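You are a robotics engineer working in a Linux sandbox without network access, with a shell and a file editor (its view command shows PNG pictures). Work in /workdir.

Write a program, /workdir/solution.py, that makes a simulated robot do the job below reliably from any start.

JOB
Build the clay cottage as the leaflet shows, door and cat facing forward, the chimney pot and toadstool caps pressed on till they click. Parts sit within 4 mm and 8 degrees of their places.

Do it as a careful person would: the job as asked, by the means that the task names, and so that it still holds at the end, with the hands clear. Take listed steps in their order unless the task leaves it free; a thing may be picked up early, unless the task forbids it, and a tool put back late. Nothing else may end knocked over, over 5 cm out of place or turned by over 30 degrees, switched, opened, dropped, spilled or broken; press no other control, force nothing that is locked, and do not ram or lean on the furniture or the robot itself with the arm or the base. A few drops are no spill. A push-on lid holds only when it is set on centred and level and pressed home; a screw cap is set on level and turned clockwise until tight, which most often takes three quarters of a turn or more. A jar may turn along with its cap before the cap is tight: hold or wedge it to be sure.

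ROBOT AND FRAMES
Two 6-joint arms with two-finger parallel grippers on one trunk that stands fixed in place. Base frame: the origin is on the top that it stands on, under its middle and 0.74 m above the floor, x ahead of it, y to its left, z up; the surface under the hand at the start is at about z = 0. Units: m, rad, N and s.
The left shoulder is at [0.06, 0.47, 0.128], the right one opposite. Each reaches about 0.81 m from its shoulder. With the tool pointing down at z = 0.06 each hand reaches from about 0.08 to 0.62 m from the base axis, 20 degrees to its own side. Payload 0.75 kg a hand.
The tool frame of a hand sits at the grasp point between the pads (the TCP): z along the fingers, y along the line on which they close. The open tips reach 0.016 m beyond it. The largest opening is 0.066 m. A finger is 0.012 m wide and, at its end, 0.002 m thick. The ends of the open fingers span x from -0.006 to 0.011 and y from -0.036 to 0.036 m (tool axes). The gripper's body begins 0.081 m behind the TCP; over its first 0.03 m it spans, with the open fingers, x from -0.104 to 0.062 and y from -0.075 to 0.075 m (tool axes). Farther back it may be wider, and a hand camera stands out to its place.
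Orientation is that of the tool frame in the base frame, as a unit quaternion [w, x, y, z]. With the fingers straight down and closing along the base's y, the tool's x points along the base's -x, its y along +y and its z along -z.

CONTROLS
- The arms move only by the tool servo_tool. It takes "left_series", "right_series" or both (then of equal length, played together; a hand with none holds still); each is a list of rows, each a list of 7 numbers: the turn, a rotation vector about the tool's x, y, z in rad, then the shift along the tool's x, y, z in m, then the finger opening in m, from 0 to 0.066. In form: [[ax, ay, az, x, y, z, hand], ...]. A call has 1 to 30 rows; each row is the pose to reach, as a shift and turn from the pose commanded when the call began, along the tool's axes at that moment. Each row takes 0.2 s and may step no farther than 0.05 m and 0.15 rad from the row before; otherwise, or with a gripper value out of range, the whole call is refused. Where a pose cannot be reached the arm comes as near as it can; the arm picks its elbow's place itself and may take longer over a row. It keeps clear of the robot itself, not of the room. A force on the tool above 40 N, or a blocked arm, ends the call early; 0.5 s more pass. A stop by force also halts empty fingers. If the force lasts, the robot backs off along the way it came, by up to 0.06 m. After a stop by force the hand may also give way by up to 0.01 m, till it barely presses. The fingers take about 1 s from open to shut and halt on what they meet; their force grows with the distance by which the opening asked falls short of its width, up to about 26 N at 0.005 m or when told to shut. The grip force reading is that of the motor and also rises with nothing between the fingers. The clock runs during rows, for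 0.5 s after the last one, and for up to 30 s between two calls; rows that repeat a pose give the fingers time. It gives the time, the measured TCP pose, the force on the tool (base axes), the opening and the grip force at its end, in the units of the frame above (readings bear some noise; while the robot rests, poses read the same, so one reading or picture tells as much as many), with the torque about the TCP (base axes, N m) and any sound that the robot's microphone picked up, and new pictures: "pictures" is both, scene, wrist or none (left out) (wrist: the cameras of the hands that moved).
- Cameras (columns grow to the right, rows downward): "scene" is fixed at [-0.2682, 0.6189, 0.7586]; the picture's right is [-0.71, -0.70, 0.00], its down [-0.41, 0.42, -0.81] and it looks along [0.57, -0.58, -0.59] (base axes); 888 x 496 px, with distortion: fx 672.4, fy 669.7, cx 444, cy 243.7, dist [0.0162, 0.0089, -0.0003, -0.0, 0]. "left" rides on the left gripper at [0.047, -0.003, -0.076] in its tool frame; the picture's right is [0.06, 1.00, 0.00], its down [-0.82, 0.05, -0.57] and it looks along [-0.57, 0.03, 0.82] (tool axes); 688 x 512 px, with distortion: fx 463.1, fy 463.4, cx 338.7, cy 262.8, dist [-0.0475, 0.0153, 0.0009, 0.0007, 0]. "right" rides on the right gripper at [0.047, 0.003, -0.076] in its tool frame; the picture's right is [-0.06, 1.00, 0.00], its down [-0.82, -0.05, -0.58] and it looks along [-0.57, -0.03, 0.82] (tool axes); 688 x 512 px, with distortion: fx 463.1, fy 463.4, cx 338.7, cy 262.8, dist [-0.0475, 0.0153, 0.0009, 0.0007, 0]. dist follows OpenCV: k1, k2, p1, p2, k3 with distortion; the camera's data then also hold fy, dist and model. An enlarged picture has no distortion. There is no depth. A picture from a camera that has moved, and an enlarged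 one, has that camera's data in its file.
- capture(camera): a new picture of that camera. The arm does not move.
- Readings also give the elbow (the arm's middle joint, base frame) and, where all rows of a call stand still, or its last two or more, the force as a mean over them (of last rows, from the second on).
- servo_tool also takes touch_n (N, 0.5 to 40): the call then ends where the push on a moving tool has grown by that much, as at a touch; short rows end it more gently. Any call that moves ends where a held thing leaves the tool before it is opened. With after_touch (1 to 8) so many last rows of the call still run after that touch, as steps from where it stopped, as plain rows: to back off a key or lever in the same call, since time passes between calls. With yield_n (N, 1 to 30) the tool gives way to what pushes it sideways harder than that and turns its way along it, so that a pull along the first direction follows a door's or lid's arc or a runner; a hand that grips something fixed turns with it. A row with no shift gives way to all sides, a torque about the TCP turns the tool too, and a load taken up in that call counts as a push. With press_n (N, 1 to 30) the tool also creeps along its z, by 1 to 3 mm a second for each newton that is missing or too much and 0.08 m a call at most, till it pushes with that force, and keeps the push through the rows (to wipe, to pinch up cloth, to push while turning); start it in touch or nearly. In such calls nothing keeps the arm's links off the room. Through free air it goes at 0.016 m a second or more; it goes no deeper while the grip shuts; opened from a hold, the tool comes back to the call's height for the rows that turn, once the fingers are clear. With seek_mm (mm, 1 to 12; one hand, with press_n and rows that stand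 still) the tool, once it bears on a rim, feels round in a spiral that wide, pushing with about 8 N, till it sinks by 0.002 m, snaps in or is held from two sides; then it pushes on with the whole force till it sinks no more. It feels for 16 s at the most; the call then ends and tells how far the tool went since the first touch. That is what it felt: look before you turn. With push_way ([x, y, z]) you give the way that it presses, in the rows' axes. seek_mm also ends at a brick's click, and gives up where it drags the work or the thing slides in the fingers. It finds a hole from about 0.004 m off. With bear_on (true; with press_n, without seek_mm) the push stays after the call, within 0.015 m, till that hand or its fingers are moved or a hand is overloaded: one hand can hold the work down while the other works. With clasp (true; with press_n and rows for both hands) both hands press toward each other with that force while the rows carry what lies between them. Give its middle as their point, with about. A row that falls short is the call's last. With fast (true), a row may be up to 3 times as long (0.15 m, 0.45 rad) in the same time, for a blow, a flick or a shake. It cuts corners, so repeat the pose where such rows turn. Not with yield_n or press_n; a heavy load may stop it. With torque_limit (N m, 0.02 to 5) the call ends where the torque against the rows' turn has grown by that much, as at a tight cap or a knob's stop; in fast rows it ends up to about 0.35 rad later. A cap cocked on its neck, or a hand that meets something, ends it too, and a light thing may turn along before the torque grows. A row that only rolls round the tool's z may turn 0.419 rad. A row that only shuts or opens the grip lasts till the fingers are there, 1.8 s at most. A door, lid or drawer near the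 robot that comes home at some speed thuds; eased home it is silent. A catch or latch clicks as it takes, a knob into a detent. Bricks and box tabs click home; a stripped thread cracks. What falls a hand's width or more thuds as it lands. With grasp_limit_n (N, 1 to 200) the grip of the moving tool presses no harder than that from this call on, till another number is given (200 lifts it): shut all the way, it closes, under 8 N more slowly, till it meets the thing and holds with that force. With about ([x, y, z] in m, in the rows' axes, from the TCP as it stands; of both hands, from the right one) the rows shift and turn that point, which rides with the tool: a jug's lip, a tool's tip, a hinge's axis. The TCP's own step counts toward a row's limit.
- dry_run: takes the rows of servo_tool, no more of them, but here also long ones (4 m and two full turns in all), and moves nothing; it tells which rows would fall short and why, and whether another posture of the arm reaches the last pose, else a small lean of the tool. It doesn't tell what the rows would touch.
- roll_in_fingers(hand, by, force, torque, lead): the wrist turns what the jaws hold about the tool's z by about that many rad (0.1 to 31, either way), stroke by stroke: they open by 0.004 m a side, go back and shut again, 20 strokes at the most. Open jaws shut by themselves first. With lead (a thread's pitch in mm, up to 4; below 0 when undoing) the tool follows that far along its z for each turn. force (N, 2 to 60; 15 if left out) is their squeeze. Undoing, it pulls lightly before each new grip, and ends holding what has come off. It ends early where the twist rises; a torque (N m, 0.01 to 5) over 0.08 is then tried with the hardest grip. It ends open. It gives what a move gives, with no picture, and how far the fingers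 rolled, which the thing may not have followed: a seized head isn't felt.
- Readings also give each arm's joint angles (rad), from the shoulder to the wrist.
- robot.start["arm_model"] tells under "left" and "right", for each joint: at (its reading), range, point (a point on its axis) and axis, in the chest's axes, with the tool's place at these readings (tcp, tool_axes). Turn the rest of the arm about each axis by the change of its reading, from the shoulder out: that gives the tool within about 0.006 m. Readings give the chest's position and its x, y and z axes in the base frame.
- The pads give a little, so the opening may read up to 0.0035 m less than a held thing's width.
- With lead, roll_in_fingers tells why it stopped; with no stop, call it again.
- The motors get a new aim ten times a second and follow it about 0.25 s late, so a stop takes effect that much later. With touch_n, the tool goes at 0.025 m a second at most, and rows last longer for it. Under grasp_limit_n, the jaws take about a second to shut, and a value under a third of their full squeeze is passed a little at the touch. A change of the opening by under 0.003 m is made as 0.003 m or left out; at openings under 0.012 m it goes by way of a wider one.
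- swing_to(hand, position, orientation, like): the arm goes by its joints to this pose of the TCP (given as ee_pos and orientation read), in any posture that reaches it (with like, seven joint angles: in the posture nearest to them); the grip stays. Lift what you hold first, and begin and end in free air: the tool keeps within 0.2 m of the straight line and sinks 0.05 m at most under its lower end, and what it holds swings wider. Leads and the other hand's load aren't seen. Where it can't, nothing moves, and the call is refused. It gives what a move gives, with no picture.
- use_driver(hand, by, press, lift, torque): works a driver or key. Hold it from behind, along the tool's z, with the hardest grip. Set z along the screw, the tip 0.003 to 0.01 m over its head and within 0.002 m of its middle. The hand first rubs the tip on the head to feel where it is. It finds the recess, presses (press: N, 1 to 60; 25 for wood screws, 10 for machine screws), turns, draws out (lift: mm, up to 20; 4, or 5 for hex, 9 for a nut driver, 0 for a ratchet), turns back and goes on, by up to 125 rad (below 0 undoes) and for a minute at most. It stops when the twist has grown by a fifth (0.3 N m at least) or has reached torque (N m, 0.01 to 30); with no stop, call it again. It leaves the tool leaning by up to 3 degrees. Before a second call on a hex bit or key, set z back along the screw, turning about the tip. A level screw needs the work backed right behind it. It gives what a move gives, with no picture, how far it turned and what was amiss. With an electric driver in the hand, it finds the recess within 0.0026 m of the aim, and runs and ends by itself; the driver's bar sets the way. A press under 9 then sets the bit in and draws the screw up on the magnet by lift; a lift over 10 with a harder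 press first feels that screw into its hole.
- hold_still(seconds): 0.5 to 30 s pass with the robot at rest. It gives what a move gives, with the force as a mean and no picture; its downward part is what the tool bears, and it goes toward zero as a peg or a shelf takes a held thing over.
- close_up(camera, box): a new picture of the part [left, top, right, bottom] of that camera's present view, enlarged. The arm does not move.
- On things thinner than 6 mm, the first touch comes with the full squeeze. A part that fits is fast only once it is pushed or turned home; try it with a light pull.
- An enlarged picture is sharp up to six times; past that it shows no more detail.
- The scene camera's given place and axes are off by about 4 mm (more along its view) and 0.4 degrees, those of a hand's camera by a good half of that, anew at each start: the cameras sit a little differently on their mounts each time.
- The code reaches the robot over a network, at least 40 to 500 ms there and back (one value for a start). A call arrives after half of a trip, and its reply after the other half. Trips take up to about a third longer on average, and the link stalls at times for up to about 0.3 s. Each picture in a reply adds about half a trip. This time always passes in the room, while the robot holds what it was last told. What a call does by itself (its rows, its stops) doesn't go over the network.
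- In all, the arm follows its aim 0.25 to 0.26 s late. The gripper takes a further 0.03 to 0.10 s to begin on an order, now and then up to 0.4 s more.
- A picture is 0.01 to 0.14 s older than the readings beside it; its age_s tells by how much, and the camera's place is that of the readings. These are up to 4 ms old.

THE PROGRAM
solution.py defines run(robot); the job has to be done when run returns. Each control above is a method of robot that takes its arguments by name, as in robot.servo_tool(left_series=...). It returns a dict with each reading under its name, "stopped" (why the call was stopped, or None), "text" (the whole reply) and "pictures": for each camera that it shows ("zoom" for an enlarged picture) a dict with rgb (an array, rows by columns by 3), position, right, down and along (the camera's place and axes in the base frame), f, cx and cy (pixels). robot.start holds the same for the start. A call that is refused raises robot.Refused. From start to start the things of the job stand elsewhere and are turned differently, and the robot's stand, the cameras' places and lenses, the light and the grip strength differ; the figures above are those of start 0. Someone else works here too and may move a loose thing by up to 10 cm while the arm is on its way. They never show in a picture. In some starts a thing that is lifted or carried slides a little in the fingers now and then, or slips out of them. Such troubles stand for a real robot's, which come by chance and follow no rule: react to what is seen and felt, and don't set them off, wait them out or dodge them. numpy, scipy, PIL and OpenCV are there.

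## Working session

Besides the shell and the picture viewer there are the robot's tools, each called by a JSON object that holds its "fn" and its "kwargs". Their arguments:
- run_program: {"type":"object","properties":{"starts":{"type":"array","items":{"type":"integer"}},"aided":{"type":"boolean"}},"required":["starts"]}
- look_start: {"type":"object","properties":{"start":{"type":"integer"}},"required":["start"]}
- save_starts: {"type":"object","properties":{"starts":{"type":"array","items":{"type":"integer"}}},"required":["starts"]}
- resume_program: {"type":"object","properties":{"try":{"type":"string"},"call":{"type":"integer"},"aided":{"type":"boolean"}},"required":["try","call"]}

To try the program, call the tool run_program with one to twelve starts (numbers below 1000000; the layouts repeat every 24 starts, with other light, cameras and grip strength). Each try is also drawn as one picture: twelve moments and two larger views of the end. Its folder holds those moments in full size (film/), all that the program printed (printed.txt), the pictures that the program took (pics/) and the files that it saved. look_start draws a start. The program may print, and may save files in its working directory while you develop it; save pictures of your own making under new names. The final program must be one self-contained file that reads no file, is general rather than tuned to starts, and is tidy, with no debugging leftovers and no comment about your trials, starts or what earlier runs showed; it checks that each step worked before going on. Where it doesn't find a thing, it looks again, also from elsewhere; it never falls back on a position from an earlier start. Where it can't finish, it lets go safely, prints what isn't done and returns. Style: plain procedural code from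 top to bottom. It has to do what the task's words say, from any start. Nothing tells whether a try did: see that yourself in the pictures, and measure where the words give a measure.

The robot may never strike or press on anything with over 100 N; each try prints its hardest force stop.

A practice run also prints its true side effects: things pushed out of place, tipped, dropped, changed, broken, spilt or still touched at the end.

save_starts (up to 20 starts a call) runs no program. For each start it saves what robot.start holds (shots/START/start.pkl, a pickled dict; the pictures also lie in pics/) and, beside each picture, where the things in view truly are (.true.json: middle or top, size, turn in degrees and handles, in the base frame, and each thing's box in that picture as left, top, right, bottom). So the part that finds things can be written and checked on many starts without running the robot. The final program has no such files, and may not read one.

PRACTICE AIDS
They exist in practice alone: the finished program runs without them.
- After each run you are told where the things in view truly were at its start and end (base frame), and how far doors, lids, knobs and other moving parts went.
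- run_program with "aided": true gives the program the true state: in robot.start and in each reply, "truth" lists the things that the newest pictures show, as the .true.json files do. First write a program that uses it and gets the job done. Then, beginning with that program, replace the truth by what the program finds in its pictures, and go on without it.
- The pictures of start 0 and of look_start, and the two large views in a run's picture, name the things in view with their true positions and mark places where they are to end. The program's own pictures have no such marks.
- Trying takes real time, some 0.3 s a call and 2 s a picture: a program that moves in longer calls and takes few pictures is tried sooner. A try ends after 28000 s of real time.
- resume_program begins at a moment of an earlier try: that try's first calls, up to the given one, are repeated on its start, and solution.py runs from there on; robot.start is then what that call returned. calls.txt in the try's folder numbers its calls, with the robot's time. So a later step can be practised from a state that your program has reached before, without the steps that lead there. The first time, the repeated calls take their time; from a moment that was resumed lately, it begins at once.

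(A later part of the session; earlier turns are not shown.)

```bash
cd /workdir; ls; wc -l src/*.py; cat src/1_geometry.py src/2_shapes.py
```

```text
dev
pics
runs
shots
solution.py
src
start0
v
  140 src/1_geometry.py
  165 src/2_shapes.py
  202 src/3_vision.py
  134 src/4_arms.py
  358 src/5_world.py
  189 src/6_plans.py
  409 src/7_handling.py
  148 src/8_job.py
    3 src/build.py
 1748 total
"""Builds the clay cottage of the leaflet with two arms and their hand cameras.

The cameras survey the table, which also calibrates the arms. Each part is then looked at, picked up,
lined up over its place by sight, lowered in and checked. Poses are 4 x 4 matrices in metres; the
dimensions of the parts are written in millimetres.
"""
from contextlib import suppress
from itertools import product
from types import SimpleNamespace as Record

import cv2
import numpy as np
from numpy.linalg import inv, norm
from scipy.spatial import ConvexHull
from scipy.spatial.transform import Rotation

MM = 0.001
DEG = np.pi / 180
UP = np.array([0.0, 0.0, 1.0])


class Trouble(Exception):
    """A step did not work out."""


# ---------------------------------------------------------------- poses

def frame(rotation=np.eye(3), position=(0, 0, 0)):
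    pose = np.eye(4)
    pose[:3, :3], pose[:3, 3] = rotation, position
    return pose


def shift(x=0.0, y=0.0, z=0.0):
    return frame(position=(x, y, z))


def turn(axis, angle):
    i, j = {"x": (1, 2), "y": (2, 0), "z": (0, 1)}[axis]
    pose = np.eye(4)
    pose[i, i] = pose[j, j] = np.cos(angle)
    pose[i, j], pose[j, i] = -np.sin(angle), np.sin(angle)
    return pose


def twist(step):
    """The pose made of a shift and a rotation vector."""
    return frame(Rotation.from_rotvec(step[3:]).as_matrix(), step[:3])


def untwist(pose):
    return np.r_[pose[:3, 3], Rotation.from_matrix(pose[:3, :3]).as_rotvec()]


def adjoint(pose):
    """Carries a small twist from the frame of the pose to the frame that it is given in."""
    matrix = np.zeros((6, 6))
    matrix[:3, :3] = matrix[3:, 3:] = pose[:3, :3]
    matrix[:3, 3:] = np.cross(pose[:3, 3], pose[:3, :3].T).T
    return matrix


def carried(cov, pose):
    return adjoint(pose) @ cov @ adjoint(pose).T


def spread(*sigmas):
    """The covariance of a twist from three deviations in mm and three in degrees."""
    return np.diag(np.r_[np.multiply(sigmas[:3], MM), np.multiply(sigmas[3:], DEG)] ** 2 + 1e-14)


def apply(pose, points):
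    return points @ pose[:3, :3].T + pose[:3, 3]


def unit(vectors):
    return vectors / (norm(vectors, axis=-1, keepdims=True) + 1e-12)


def moved(pose, step):
    return frame(pose[:3, :3], pose[:3, 3] + step)


def between(start, end, part):
    return start @ twist(untwist(inv(start) @ end) * part)


# ---------------------------------------------------------------- arm kinematics

SHOULDER = {"left": np.array([0.06, 0.47, 0.128]), "right": np.array([0.06, -0.47, 0.128])}
JOINT_SIGNS = {"left": np.array([-1, 1, 1, -1, 1, -1]), "right": np.ones(6)}
UPPER_ARM, FOREARM, WRIST_TO_TCP = np.array([0.05955, 0, 0.3]), 0.3, 0.1997
JOINT_LOW = np.array([-3.0, -1.75, 0.30, -2.9, 0.20, -3.0])
JOINT_HIGH = np.array([3.0, 1.20, 3.05, 2.9, 2.15, 3.0])


def links(side, q):
    """The frames at the six joints and, last, of the tool."""
    waist = frame(position=SHOULDER[side]) @ turn("z", q[0])
    shoulder = waist @ turn("y", q[1])
    elbow = shoulder @ shift(*UPPER_ARM) @ turn("y", q[2])
    forearm = elbow @ shift(z=FOREARM) @ turn("z", q[3])
    wrist = forearm @ turn("y", q[4])
    hand = wrist @ turn("z", q[5])
    return waist, shoulder, elbow, forearm, wrist, hand, hand @ shift(z=WRIST_TO_TCP)


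def forward(side, q):
    return links(side, q)[-1]


def jacobian(side, q):
    """The tool's shift and turn in base axes for a change of each joint."""
    *joints, tool = links(side, q)
    axes = np.array([joint[:3, k] for joint, k in zip(joints, (2, 1, 1, 2, 1, 2))])
    levers = tool[:3, 3] - np.array([joint[:3, 3] for joint in joints])
    return np.c_[np.cross(axes, levers), axes].T


def inverse(side, tool):
    """The joint angles for a pose of the tool, with the elbow up; the arm is stretched if it is too far."""
    x, y, z = tool[:3, 3] - tool[:3, 2] * WRIST_TO_TCP - SHOULDER[side]
    upper, kink = norm(UPPER_ARM), np.arctan2(UPPER_ARM[0], UPPER_ARM[2])
    bend = np.arccos(np.clip((x * x + y * y + z * z - upper ** 2 - FOREARM ** 2) / (2 * upper * FOREARM), -1, 1))
    lean = np.arctan2(np.hypot(x, y), z) - np.arctan2(FOREARM * np.sin(bend), upper + FOREARM * np.cos(bend))
    waist = np.arctan2(y, x)
    rest = (turn("z", waist) @ turn("y", lean + bend)).T @ tool
    return np.array([waist, lean - kink, bend + kink, np.arctan2(rest[1, 2], rest[0, 2]),
                     np.arccos(np.clip(rest[2, 2], -1, 1)), np.arctan2(rest[2, 1], -rest[2, 0])])


def joint_room(q):
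    return min(np.min(q - JOINT_LOW), np.min(JOINT_HIGH - q))


def pointing(position, heading=0.0, tilt=0.0):
    """A tool that points down, with its camera behind it as seen along the heading, tilted ahead."""
    return frame(position=position) @ turn("z", heading) @ turn("y", np.pi - tilt)


# ---------------------------------------------------------------- shapes

def ring(x, y, z, radius, radius_y=None, corners=32):
    angles = np.arange(corners) * 2 * np.pi / corners
    return np.c_[x + radius * np.cos(angles), y + (radius_y or radius) * np.sin(angles), np.full(corners, z)]


def rect(x, y, z, length, width):
    return np.array([[x + a * length / 2, y + b * width / 2, z] for a, b in ((-1, -1), (1, -1), (1, 1), (-1, 1))])


def block(x, y, low, high, length, width, bevel=0.0):
    ends = [rect(x, y, z, length - 2 * bevel, width - 2 * bevel) for z in (low, high)]
    return np.vstack(ends + [rect(x, y, z, length - cut, width - 2 * bevel + cut)
                             for z in (low + bevel, high - bevel) for cut in (0, 2 * bevel) if bevel])


def lathe(x, y, profile, corners=32):
    return np.vstack([ring(x, y, z, radius, corners=corners) for radius, z in profile])


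def rod(x, y, low, high, radius, bevel=0.8):
    return lathe(x, y, [(radius - bevel, low), (radius, low + bevel), (radius, high - bevel), (radius - bevel, high)])


def egg(x, y, z, a, b, c):
    return np.vstack([ring(x, y, z + c * np.sin(t), a * np.cos(t), b * np.cos(t), 16) for t in np.linspace(-1.4, 1.4, 9)])


def on_face(points, y):
    """Stands a flat outline up in the plane at y."""
    return np.c_[points[:, 0], np.full(len(points), y), points[:, 1]]


def solid(corners, colour, creases=False):
    """The convex hull of corners given in mm. Its sharp edges show only if it has creases."""
    points = np.asarray(corners, float) * MM
    hull = ConvexHull(points)
    planes = hull.equations
    face, corner = np.divmod(np.arange(3 * len(planes)), 3)
    neighbour = hull.neighbors.ravel()
    bend = np.sum(planes[face, :3] * planes[neighbour, :3], 1)
    edge = (face < neighbour) & (bend < 0.99999)
    centre = (points.min(0) + points.max(0)) / 2
    return Record(points=points, colour=colour, flat=False, centre=centre, radius=norm(points - centre, axis=1).max(),
                  planes=planes[np.unique(planes.round(5), axis=0, return_index=True)[1]],
                  ends=np.c_[hull.simplices[face, (corner + 1) % 3], hull.simplices[face, (corner + 2) % 3]][edge],
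                  sides=np.stack([planes[face[edge]], planes[neighbour[edge]]]), sharp=(bend[edge] < 0.6) & creases)


def mark(corners, colour, normal=UP):
    """A patch or the mouth of a hole: it shows in pictures but hides nothing."""
    patch = solid(np.vstack([corners + np.multiply(normal, lift) for lift in (0.02, 0.04)]), colour)
    patch.flat = True
    return patch


def skin(solids, pitch):
    """Points spread over the surface of the solids, about a pitch apart."""
    points = []
    for body in solids:
        if not body.flat:
            for a, b, c in body.points[ConvexHull(body.points).simplices]:
                steps = int(max(norm(a - b), norm(b - c), norm(c - a)) / pitch) + 1
                i, j = np.triu_indices(steps + 1)
                points.append(a + np.outer(i / steps, b - a) + np.outer((j - i) / steps, c - a))
    points = np.vstack(points)
    points = points[np.argsort(-norm(points - points.mean(0), axis=1))]
    return points[np.unique(np.floor(points / pitch), axis=0, return_index=True)[1]]


def fingers(opening):
    """The two fingertips and, behind them, the fingers' roots, in the tool's frame."""
    def section(side, z, back, front, inner, outer, flare=0):
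        return [[x, side * (opening / MM / 2 + y), z] for x, y in ((back, inner), (back, outer), (front, inner + flare), (front, outer))]
    tips = [solid(section(s, 16, -1.2, 8.8, -0.2, 1.5) + section(s, -20, -14.2, 16, 3.4, 17.1), "black") for s in (-1, 1)]
    roots = [solid(section(s, -20, -14.2, 16, 3.4, 17.1) + section(s, -45, -24, 21, 4, 29), "black") for s in (-1, 1)]
    bosses = [solid(section(s, -46, -24, 27, 3.5, 42) + section(s, -57, -30, 35, 3.5, 42) + section(s, -64, -30, 35, 3.5, 42), "black")
              for s in (-1, 1)]
    return tips + roots + bosses


GRIPPER_BODY = [solid(block(2, 0, -106, -64, 68, 152), "black"), solid(block(-68, 0, -150, -88, 76, 56), "black"),
                solid(block(47, 0, -100, -66, 32, 44), "black"), solid(rod(0, 0, -235, -106, 50), "black")]
PINCH = np.array([3.8, 0, 16]) * MM  # the middle between the very tips of the fingers
PAD_OVERHANG = 1.5 * MM  # how much longer than this the fingers look from the side


# ---------------------------------------------------------------- the kit

def socket(holds, x, y, z, depth, heading=0, mouth=None, tight=0):
    """The place of a part's foot in its holder's frame, how deep it slides in, and how far it must then be pressed."""
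    return Record(holds=holds, seat=shift(x * MM, y * MM, z * MM) @ turn("z", heading * DEG), depth=depth * MM, mouth=mouth, tight=tight * MM)


def hole(holds, x, y, heading, size, wall):
    """A socket in a board: round if it has one size, else oblong."""
    rim = ring(0, 0, 16, size[0] / 2) if len(size) == 1 else rect(0, 0, 16, *size)
    return socket(holds, x, y, 5, 11, heading, mark(apply(shift(x, y) @ turn("z", heading * DEG), rim), "hole in " + wall))


def kind(solids, colour, symmetry=1, sockets=(), pitch=3):
    """A type of thing. Its symmetry is the number of headings in which it looks the same; 0 if it is round."""
    points = np.vstack([body.points for body in solids])
    return Record(solids=solids, colour=colour, symmetry=symmetry, sockets=list(sockets), skin=skin(solids, pitch * MM),
                  points=points, centre=(points.min(0) + points.max(0)) / 2, radius=norm(np.ptp(points, axis=0)) / 2)


def variants(sort, round_count=24):
    """The turns about its own axis that leave a part as it was."""
    count = sort.symmetry or round_count
    return [turn("z", 2 * np.pi * k / count) for k in range(count)]


def make_kinds():
    panel = solid(block(0, 0, 0, 68, 52, 6, 0.5), "cream")
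    windows = [mark(on_face(ring(0, 42.4, 0, 14), 3 * side), "brown", (0, side, 0)) for side in (-1, 1)]
    arch = np.vstack([ring(0, 43, 0, 13), rect(0, 16, 0, 26, 2)])
    door = solid(np.vstack([on_face(arch, -3), on_face(arch, -4.5)]), "blue")
    fence = [solid(block(0, 0, 0, 12.7, 44, 6, 0.5), "white"), solid(block(0, 0, 22.4, 29.2, 40, 3), "white")]
    fence += [solid(block(x, 0, 12, 38, 7.7, 5.3, 0.6), "white") for x in (-18, -6, 6, 18)]
    roof = [solid(np.vstack([block(0, 0, 6.5, 11.6, 104, 104), rect(0, 0, 42.3, 104, 0.5)]), "red"),
            solid(block(0, 0, 38, 55.6, 100, 12, 0.7), "brown"), solid(block(36, 30, 15, 40.4, 20, 20, 0.7), "slate"),
            solid(rod(36, 30, 40, 49.6, 4), "slate"), solid(block(0, 0, 0, 7, 58, 58), "red")]
    cat = [solid(block(0, 0, 0, 13, 22, 18, 0.6), "slate"), solid(egg(0, -2, 41, 9.2, 7.9, 7.9), "orange"),
           solid(egg(0, 0, 24, 10, 8.6, 13), "orange"), solid(lathe(9, 6, [(2, 18), (2, 32)], 10), "orange"),
           solid(egg(0, -6.5, 24, 5.5, 3.2, 7), "white")]
    for side in (-1, 1):
        cat += [solid(lathe(5.6 * side, -2, [(3.2, 46), (0.2, 54)], 10), "orange"), solid(egg(4.15 * side, -9.3, 43, 1.1, 1.1, 1.1), "black"),
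                solid(egg(4.5 * side, -7, 15.5, 2.7, 2.7, 2.5), "white")]
    lawn_holes = [hole("light", -25, 15, 0, [38.8], "green")]
    lawn_holes += [hole("log", -25 + x, 15 + y, 0, [14.8], "green") for x, y in product((-36, 36), repeat=2)]
    lawn_holes += [hole(holds, x, y, heading, [52.8, 6.8], "green") for holds, x, y, heading in
                   (("door", -25, -21, 0), ("wall", -25, 51, 0), ("wall", -61, 15, 90), ("wall", 11, 15, 90))]
    lawn_holes += [hole("stem", x, y, 0, [14.8], "green") for x, y in ((72, 4), (60, 50))]
    lawn_holes += [hole("cat", 68, -50, 0, [22.8, 18.8], "green")]
    lawn_holes += [hole("fence", x, -62, 0, [44.8, 6.8], "green") for x in (-66, 16)]
    rack_holes = [hole(holds, 0, 34.3 * (k - 2.5), 0, [46.5 if holds == "fence" else 54.5, 8.5], "wood")
                  for k, holds in enumerate(("door", "wall", "wall", "wall", "fence", "fence"))]
    stand_holes = [hole("log" if y > -44 else None, x, y, 0, [16.5], "wood") for y in (44, 0, -44) for x in (-24, 24)]
    leaning = turn("y", 0.516)
    return {
        "lawn": kind([solid(block(0, 0, 0, 16, 196, 152), "green", True)], "green", 1, lawn_holes + [socket("roof", -25, 15, 66.5, 6.5)], 5),
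        "rack": kind([solid(block(0, 0, 0, 16, 80, 201), "wood", True)], "wood", 1, rack_holes, 5),
        "stand": kind([solid(block(0, 0, 0, 16, 88, 128), "wood", True)], "wood", 1, stand_holes, 5),
        "leaflet": kind([solid(apply(leaning, block(2, 0, 0, 302, 4, 425)), "white")], "white", pitch=12),
        "light": kind([solid(rod(0, 0, 0, 19, 19), "white"),
                       solid(lathe(0, 0, [(3, 19), (4.7, 26), (0.4, 36)], 12), "yellow")], "white", 0),
        "log": kind([solid(rod(0, 0, 0, 68, 7), "brown")], "brown", 0),
        "wall": kind([panel] + windows, "cream", 2),
        "door": kind([panel, door], "cream"),
        "roof": kind(roof, "red", 1, [socket("pot", 36, 30, 40.4, 4.4, tight=4.6)]),
        "pot": kind([solid(lathe(0, 0, [(8.1, 0), (9, 0.9), (9, 10), (8, 21)]), "orange"),
                     solid(lathe(0, 0, [(8, 20.5), (9.5, 21.6), (9.5, 25.5), (9, 26)]), "orange")], "orange", 0),
        "stem": kind([solid(rod(0, 0, 0, 38, 7), "white"), solid(rod(0, 0, 37, 46, 3.9), "white")], "white", 0,
                     [socket("cap", 0, 0, 38, 4, tight=4)]),
        "cap": kind([solid(lathe(0, 0, [(16, 0), (16, 6), (14.6, 9), (12.7, 12), (9.2, 14.6), (5.2, 16.4), (2, 17.2)]), "red")], "red", 0),
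        "cat": kind(cat, "orange"),
        "fence": kind(fence, "white", 2),
    }


KINDS = make_kinds()
```

```bash
cd /workdir; cat src/3_vision.py src/4_arms.py
```

```text
# ---------------------------------------------------------------- fitting shapes to a picture

# For each colour, against that of the table: the middle and the spread of log(red / green) and of
# log(blue / green), and the range of log(brightness).
COLOURS = {
    "green": (-0.68, -0.55, 0.25, 0.25, -1.9, 0.6), "red": (1.05, 0.25, 0.42, 0.2, -2.0, 0.3),
    "orange": (0.68, -0.8, 0.2, 0.32, -1.5, 0.2), "brown": (0.3, -0.15, 0.14, 0.16, -1.9, -0.55),
    "wood": (0.22, -0.24, 0.08, 0.13, -0.9, 0.25), "cream": (0.0, -0.06, 0.05, 0.06, -0.7, 0.6),
    "white": (-0.01, 0.15, 0.06, 0.055, -0.45, 1.0), "slate": (-0.15, 0.17, 0.09, 0.1, -1.2, 0.05),
    "blue": (-0.65, 0.9, 0.35, 0.35, -2.0, 0.0), "yellow": (0.08, -0.35, 0.08, 0.18, -0.2, 0.6),
    "black": (0.0, 0.17, 0.3, 0.3, -4.0, -0.75), "table": (0.0, 0.0, 0.05, 0.05, -0.5, 0.25),
}


def tone(view, rgb):
    """Redness, blueness and brightness against the table's, and how near the colour is to being overexposed."""
    level = np.log((rgb + 6) / (view.table + 6))
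    glare = np.clip((rgb.max(-1) - 232) / 18, 0, 1)
    return np.stack([level[..., 0] - level[..., 1], level[..., 2] - level[..., 1], level[..., 1], glare], -1)


def likeness(tones, colour, shade=0.0):
    red, blue, red_spread, blue_spread, dark, bright = COLOURS[colour]
    off = ((tones[..., 0] - red) / red_spread) ** 2 + ((tones[..., 1] - blue) / blue_spread) ** 2
    off = off / (1 + 3 * tones[..., 3] + 2 * shade) + ((np.clip(tones[..., 2], dark - shade, bright) - tones[..., 2]) / 0.15) ** 2
    return 1 / (1 + (off / 3) ** 2)


def table_colour(rgb, guess):
    """The colour near the guess that fills much of the picture, or the guess if there is none."""
    pixels, colour = cv2.blur(rgb, (5, 5))[::6, ::6].reshape(-1, 3), guess
    for width in (0.12, 0.08, 0.05):
        off = abs(tone(Record(table=colour), pixels))
        alike = (off[:, 0] < width) & (off[:, 1] < width) & (off[:, 2] < 0.5)
        if alike.mean() < 0.08:
            return guess
        colour = np.median(pixels[alike], 0)
    return colour


def project(view, points):
    return points[..., :2] / np.maximum(points[..., 2:], 1e-3) * view.focal + view.centre


def sample(image, pixels, border=cv2.BORDER_REPLICATE):
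    places = pixels.reshape(-1, pixels.shape[-2], 2).astype(np.float32)
    return cv2.remap(image, places, None, cv2.INTER_LINEAR, borderMode=border).reshape(pixels.shape[:-1] + image.shape[2:])


def hidden(eye, points, body, grow=0.0):
    """Which of the points a solid hides from the eye."""
    rays = points - eye
    nearest = np.clip(rays @ (body.centre - eye) / np.sum(rays * rays, 1), 0, 1)
    near = np.flatnonzero(norm(eye + nearest[:, None] * rays - body.centre, axis=1) < body.radius + 2 * abs(grow))
    result = np.zeros(len(points), bool)
    if len(near):
        rate = rays[near] @ body.planes[:, :3].T
        rate[abs(rate) < 1e-12] = 1e-12
        crossing = -(body.planes[:, :3] @ eye + body.planes[:, 3] - grow) / rate
        result[near] = np.where(rate < 0, crossing, 0).max(1) < np.where(rate > 0, crossing, 1).min(1).clip(None, 1)
    return result


def outline(view, seen, solids, others=(), spacing=4.0, whole=False):
    """Points on the edges of a shape that show in the picture, with their outward normals there.

    Seen is the shape's pose in the camera's frame; others are such poses, with solids, of what may hide it.
    """
    eye, rows = inv(seen)[:3, 3], [np.zeros((0, 7))]
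    for k, body in enumerate(solids):
        facing = body.sides[..., :3] @ eye + body.sides[..., 3] > 0
        corners, rim = apply(seen, body.points), facing[0] != facing[1]
        shown = (rim | (facing[0] & body.sharp)) & (corners[body.ends, 2] > 0.01).all(1)
        if not shown.any():
            continue
        pixels, (a, b) = project(view, corners), body.ends[shown].T
        lengths = np.minimum(norm(pixels[b] - pixels[a], axis=1), 4000)
        pitch = spacing / 2.5 if body.colour.startswith("hole in ") else spacing
        marks = np.arange(pitch / 2, lengths.sum(), pitch)
        edge = np.searchsorted(np.cumsum(lengths), marks).clip(0, len(lengths) - 1)
        part, a, b = 1 - (np.cumsum(lengths)[edge] - marks) / lengths[edge], a[edge], b[edge]
        part = part * corners[a, 2] / (part * corners[a, 2] + (1 - part) * corners[b, 2])
        normals = unit(pixels[b] - pixels[a])[:, ::-1] * [1, -1]
        normals *= np.sign(np.sum(normals * (pixels[a] - project(view, apply(seen, body.centre))), 1) + 1e-9)[:, None]
        rows.append(np.c_[body.points[a] + part[:, None] * (body.points[b] - body.points[a]), normals,
                          np.full(len(a), k), rim[shown][edge]])
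    rows = np.vstack(rows)
    total = len(rows)
    if total and not whole:
        rows = rows[sample(view.free, project(view, apply(seen, rows[:, :3])), cv2.BORDER_CONSTANT) > 0.99]
    points, normals, owner = rows[:, :3], rows[:, 3:5], rows[:, 5].astype(int)
    colours = np.array([body.colour for body in solids])[owner]
    shown, inner = np.ones(len(rows), bool), rows[:, 6] == 0
    outward = np.c_[normals, np.zeros(len(rows))] @ seen[:3, :3] * apply(seen, points)[:, 2:] / view.focal
    beyond = eye + 3 * (points + 2.5 * outward - eye)
    for k, body in enumerate(solids):
        if not body.flat and len(solids) > 1:
            shown &= (owner == k) | ~hidden(eye, points, body, -1e-5)
            if (colours == body.colour).any():
                inner |= (owner != k) & (colours == body.colour) & hidden(eye, beyond, body)
    for pose, bodies in others:
        nearer = apply(inv(pose) @ seen, points + unit(eye - points) * 0.003)
        for body in bodies:
            if not body.flat:
                shown &= ~hidden(inv(pose)[:3, 3], nearer, body, 0.001)
    return Record(points=points[shown], normals=normals[shown], outward=outward[shown], colours=colours[shown],
                  inner=inner[shown], share=shown.sum() / max(total, 1))


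def profiles(view, seen, line, reach):
    """How well each spot across each point of an outline suits as that edge, and the light there."""
    pixels = project(view, apply(seen, line.points))
    across = pixels[:, None] + np.arange(-reach - 3, reach + 4)[:, None] * line.normals[:, None]
    along = line.normals[:, None, ::-1] * [1, -1]
    rgb = np.maximum(sum(sample(view.rgb, across + side * along) for side in (-1.3, 0, 1.3)) / 3, 0)
    tones = tone(view, rgb)
    inside, outside = (tones[:, :-6] + tones[:, 1:-5]) / 2, (tones[:, 6:] + tones[:, 5:-1]) / 2
    step = tones[:, 4:-2] - tones[:, 2:-4]
    contrast, fit = np.sqrt(step ** 2 @ [1.5, 1.5, 1, 0]), np.zeros(step.shape[:2])
    for colour in set(line.colours):
        k = line.colours == colour
        if colour.startswith("hole in "):
            darker = np.clip(step[k, :, 2] * 10, 0, 1) * np.clip((outside[k, :, 2] - inside[k, :, 2]) * 6, 0, 1)
            fit[k] = likeness(outside[k], colour.split()[-1]) * darker
        else:
            apart = np.where(line.inner[k, None], 0.6, 1 - 0.7 * likeness(outside[k], colour))
            fit[k] = (0.1 + 0.9 * likeness(inside[k], colour, view.shade)) * apart
    suits = contrast / (contrast + 0.15) * fit * (sample(view.free, across[:, 3:-3], cv2.BORDER_CONSTANT) > 0.99)
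    return pixels, suits, (rgb / 255) ** 2.2


def edges(view, seen, line, reach):
    """The picture's best edge near each point of an outline, to a fraction of a pixel, and how well it suits."""
    pixels, suits, light = profiles(view, seen, line, reach)
    rows = np.arange(len(pixels))[:, None]
    best = (suits * np.exp(-0.5 * (np.arange(-reach, reach + 1) / reach) ** 2)).argmax(1)[:, None]
    window = light[rows, best + np.arange(7)]
    window = window / (window.mean(1, keepdims=True) + 0.005)
    slope = np.sum(np.diff(window, axis=1) * (window[:, 4:6].mean(1) - window[:, 1:3].mean(1))[:, None], 2)
    slope = np.maximum(slope - 0.25 * slope[:, 1:5].max(1, keepdims=True), 0) * [0.3, 1, 1, 1, 1, 0.3] + 1e-9
    offset = best[:, 0] - reach + slope @ np.arange(-2.5, 3) / slope.sum(1)
    return pixels + line.normals * offset[:, None], suits[rows, best][:, 0]


def slopes(view, seen, line):
    """How far each point of an outline moves outward in the picture for a twist of the shape."""
    points = apply(seen, line.points)
    depth = -np.sum(line.normals * points[:, :2], 1) / points[:, 2]
    gradient = (np.c_[line.normals, depth] * view.focal / points[:, 2:]) @ seen[:3, :3]
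    return np.c_[gradient, np.cross(line.points, gradient)]


def rough_fit(view, seen, line, cov):
    """The pose within the covariance that lays the outline on the most edges, by a narrowing random search."""
    random, root = np.random.default_rng(0), np.linalg.cholesky(cov)
    effect = slopes(view, seen, line) @ root
    reach = int(np.clip(3 * np.percentile(norm(effect, axis=1), 80), 4, 45))
    suits = profiles(view, seen, line, reach)[1].astype(np.float32)
    trials = np.vstack([np.zeros(6), random.normal(size=(1500, 6))])
    for blur in np.geomspace(max(reach / 7, 1), 1, 4):
        soft = cv2.GaussianBlur(cv2.dilate(suits, np.ones((1, 2 * int(blur / 2) + 1))), (0, 1), blur)
        soft = np.pad(soft - soft.mean(1, keepdims=True), ((0, 0), (1, 1)))
        columns = np.clip(np.rint(trials @ effect.T) + reach + 1, 0, 2 * reach + 2).astype(int)
        worth = soft[np.arange(len(effect)), columns].mean(1) - 0.002 * np.sum(trials * trials, 1)
        best = trials[np.argsort(-worth)[:40]]
        scatter = inv(np.linalg.cholesky(4 * np.eye(6) + effect.T @ effect / len(effect) / (blur / 2) ** 2))
        trials = np.vstack([best, np.repeat(best, 20, 0) + random.normal(size=(800, 6)) @ scatter])
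    return seen @ twist(root @ best[0])


def track(view, guess, solids, cov, others=(), spacing=4.0):
    """Fits a shape to the picture from a guess of its pose in the camera's frame; None if too little shows."""
    line = outline(view, guess, solids, others, spacing * 1.5)
    if len(line.points) < 8:
        return None
    seen, prior = rough_fit(view, guess, line, cov), inv(cov)
    for reach in (5, 3, 2):
        line = outline(view, seen, solids, others, spacing)
        if len(line.points) < 12:
            return None
        found, suits = edges(view, seen, line, reach)
        for _ in range(4):
            misses = np.sum((found - project(view, apply(seen, line.points))) * line.normals, 1)
            effect, weights = slopes(view, seen, line), 0.3 * spacing * suits / (1 + (misses / (0.3 * reach)) ** 2)
            info, away = effect.T @ (effect * weights[:, None]), untwist(inv(guess) @ seen)
            pull = effect.T @ (weights * misses)
            step = np.linalg.solve(info + prior, pull - prior @ away)
            seen = seen @ twist(step)
    return Record(seen=seen, info=info, pull=pull - info @ step, cov=inv(info + prior), share=line.share, count=len(misses),
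                  score=float(np.mean(suits * (abs(misses) < 1.2))), stray=float(np.sqrt(away @ prior @ away)))


def colour_match(view, seen, solids):
    """How well the solids of a shape show their own colours in the picture; a small one counts as much as a large one."""
    eye, matches = inv(seen)[:3, 3], []
    for body in solids:
        points = body.centre + 0.6 * (body.points - body.centre)
        for other in solids:
            points = points if other is body or other.flat else points[~hidden(eye, points, other)]
        if len(points) > 3 and body.colour in COLOURS:
            matches.append(likeness(tone(view, sample(view.rgb, project(view, apply(seen, points)))), body.colour, 0.4).mean())
    return np.mean(matches) if matches else 0.0
# ---------------------------------------------------------------- the arms

WIDE_OPEN = 0.066
STIFFNESS = np.array([265, 265, 223, 100, 100, 100])  # N m / rad


def rotation_of(quaternion):
    return Rotation.from_quat(np.roll(quaternion, -1)).as_matrix()


def camera_of(picture):
    axes = np.array([picture["right"], picture["down"], picture["along"]]).T
    return frame(Rotation.from_matrix(axes).as_matrix(), picture["position"])


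def new_arm(side, start):
    """An arm holds things like a board does, so it too has a holder and a pose in that holder's frame."""
    tool = frame(rotation_of(start[side + "_orientation"]), start[side + "_ee_pos"])
    picture = start["pictures"][side]
    rgb = picture["rgb"].astype(np.float32)
    grey = np.median(rgb[:150, :, 1]) * np.array([0.95, 1, 0.86])
    mount = inv(tool) @ camera_of(picture)
    return Record(name="hand", side=side, holder=None, local=tool, q=None, offsets=np.zeros(6), mount=mount, aim=None,
                  trim=np.zeros(6), opening=WIDE_OPEN, asked=WIDE_OPEN, table=table_colour(rgb, grey), load=None, parked=True)


def note(bench, reply):
    """Takes in the readings of a reply. The tool's position refines the coarser joint angles."""
    bench.clicks += any(word in str(reply.get("heard")) for word in ("snap", "click"))
    for side, arm in bench.arms.items():
        q = np.delete(reply[side + "_joint angles"], 2) * JOINT_SIGNS[side]
        lever = jacobian(side, q)[:3]
        miss = np.array(reply[side + "_ee_pos"]) - forward(side, q)[:3, 3]
        arm.q = q + lever.T @ np.linalg.solve(lever @ lever.T + 0.03 * np.eye(3), miss)
        arm.local, arm.opening = forward(side, arm.q + arm.offsets), reply[side + "_grip_width"]


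def lag(arm, q, way):
    """How far the joints come to rest beyond their aims: they sag with the reach, and trail by their friction."""
    reach = norm(apply(forward(arm.side, q), -0.1 * UP)[:2] - SHOULDER[arm.side][:2])
    return (np.array([0, 50 * reach - 4, 7.3, 0, 0, 0]) - way * np.array([0.7, 24 * reach + 2, 5, 1.5, 1.5, 2.5])) * 1e-3


def arrive(bench, arm, aim, reply):
    """Takes in the reply to a move. After an early stop the motors' aim is known only roughly."""
    note(bench, reply)
    arm.aim = aim
    if reply["stopped"]:
        arm.aim = forward(arm.side, arm.q - lag(arm, arm.q, 0))
        raise Trouble("the " + arm.side + " hand was stopped: " + reply["stopped"])
    return reply


def swing(bench, arm, tool):
    """Goes by the joints to a pose in free air."""
    q = inverse(arm.side, tool) - arm.offsets
    q -= lag(arm, q, np.clip((q - arm.q) / 0.03, -1, 1))
    aim = forward(arm.side, q)
    arm.trim = 0.7 * arm.trim
    arrive(bench, arm, aim, bench.robot.swing_to(hand=arm.side, position=aim[:3, 3].tolist(),
                                                 orientation=np.roll(Rotation.from_matrix(aim[:3, :3]).as_quat(), 1).tolist(),
                                                 like=np.insert(q * JOINT_SIGNS[arm.side], 2, 0).tolist()))


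def play(bench, arm, aims, **options):
    """Sends the motors through these aims, one in each row."""
    rows = [np.r_[np.roll(untwist(inv(arm.aim) @ aim), 3), arm.asked].tolist() for aim in aims]
    return arrive(bench, arm, aims[-1], bench.robot.servo_tool(**{arm.side + "_series": rows}, **options))


def glide(bench, arm, goal, stride=0.02, free=True, **options):
    """Moves straight to a pose, leading each joint by its friction. In free air it learns that lead."""
    step = untwist(inv(arm.local) @ goal)
    rows = int(min(max(norm(step[:3]) / stride, norm(step[3:]) / 0.08), 26)) + 1
    path = np.array([inverse(arm.side, between(arm.local, goal, k / rows)) - arm.offsets for k in range(rows + 1)])
    ways = np.clip(np.diff(path, axis=0) * rows / 4e-4, -1, 1)
    aims = [forward(arm.side, q - lag(arm, q, way) + arm.trim) for q, way in zip(path[1:], ways)]
    reply = play(bench, arm, aims + aims[-1:] * 2, **options)
    if free:
        arm.trim = 0.97 * arm.trim + 0.35 * np.clip(path[-1] - arm.q, -0.008, 0.008)
    return reply


def seek(bench, arm):
    """Has the hand feel round for the hole on whose rim its load is about to bear, and then stop pushing."""
    note(bench, bench.robot.servo_tool(**{arm.side + "_series": [[0, 0, 0, 0, 0, 0, arm.asked]] * 3},
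                                       press_n=4, seek_mm=4, push_way=(-arm.aim[2, :3]).tolist()))
    swing(bench, arm, arm.local)


def set_fingers(bench, arm, opening, **options):
    arm.asked = float(np.clip(opening, 0, WIDE_OPEN))
    return play(bench, arm, [arm.aim], **options)


def view_of(arm, picture):
    """A picture without distortion, with its camera's pose and the part that the fingers leave free."""
    rgb = picture["rgb"]
    if "dist" in picture:
        lens, plain = [np.array([[picture["f"], 0, picture["cx"]], [0, picture[key], picture["cy"]], [0, 0, 1]]) for key in ("fy", "f")]
        maps = cv2.initUndistortRectifyMap(lens, np.array(picture["dist"], float), None, plain, rgb.shape[1::-1], cv2.CV_32FC1)
        rgb = cv2.remap(rgb, *maps, cv2.INTER_CUBIC, borderMode=cv2.BORDER_REPLICATE)
    rgb = rgb.astype(np.float32)
    view = Record(arm=arm, q=arm.q, pose=arm.local @ arm.mount, rgb=rgb, table=table_colour(rgb, arm.table), maps={}, shade=0.0,
                  focal=picture["f"], centre=np.array([picture["cx"], picture["cy"]]), free=np.ones(rgb.shape[:2], np.float32))
    view.free = uncovered(view, [(inv(arm.mount), fingers(arm.opening))], 3)
    return view


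def uncovered(view, shapes, margin):
    """The free part of a picture without these shapes, given by their poses in the camera's frame."""
    free = view.free.copy()
    for seen, solids in shapes:
        for body in solids:
            points = apply(seen, body.points)
            if points[:, 2].min() > 0.003:
                hull = cv2.convexHull(project(view, points).clip(-3e4, 3e4).astype(np.int32))
                cv2.fillConvexPoly(free, hull, 0)
                cv2.polylines(free, [hull], True, 0, 2 * margin + 1)
    return free


def snap(bench, arm):
    return view_of(arm, play(bench, arm, [arm.aim], pictures="wrist")["pictures"][arm.side])


def enlarge(bench, view, point, times):
    """A closer picture of a point of the present view."""
    size = np.array(view.rgb.shape[1::-1])
    corner = np.clip(project(view, apply(inv(view.pose), point)) - size / times / 2, 0, size - size / times)
    reply = bench.robot.close_up(camera=view.arm.side, box=np.r_[corner, corner + size / times].astype(int).tolist())
    return Record(**{**vars(view_of(view.arm, reply["pictures"]["zoom"])), "table": view.table})
```

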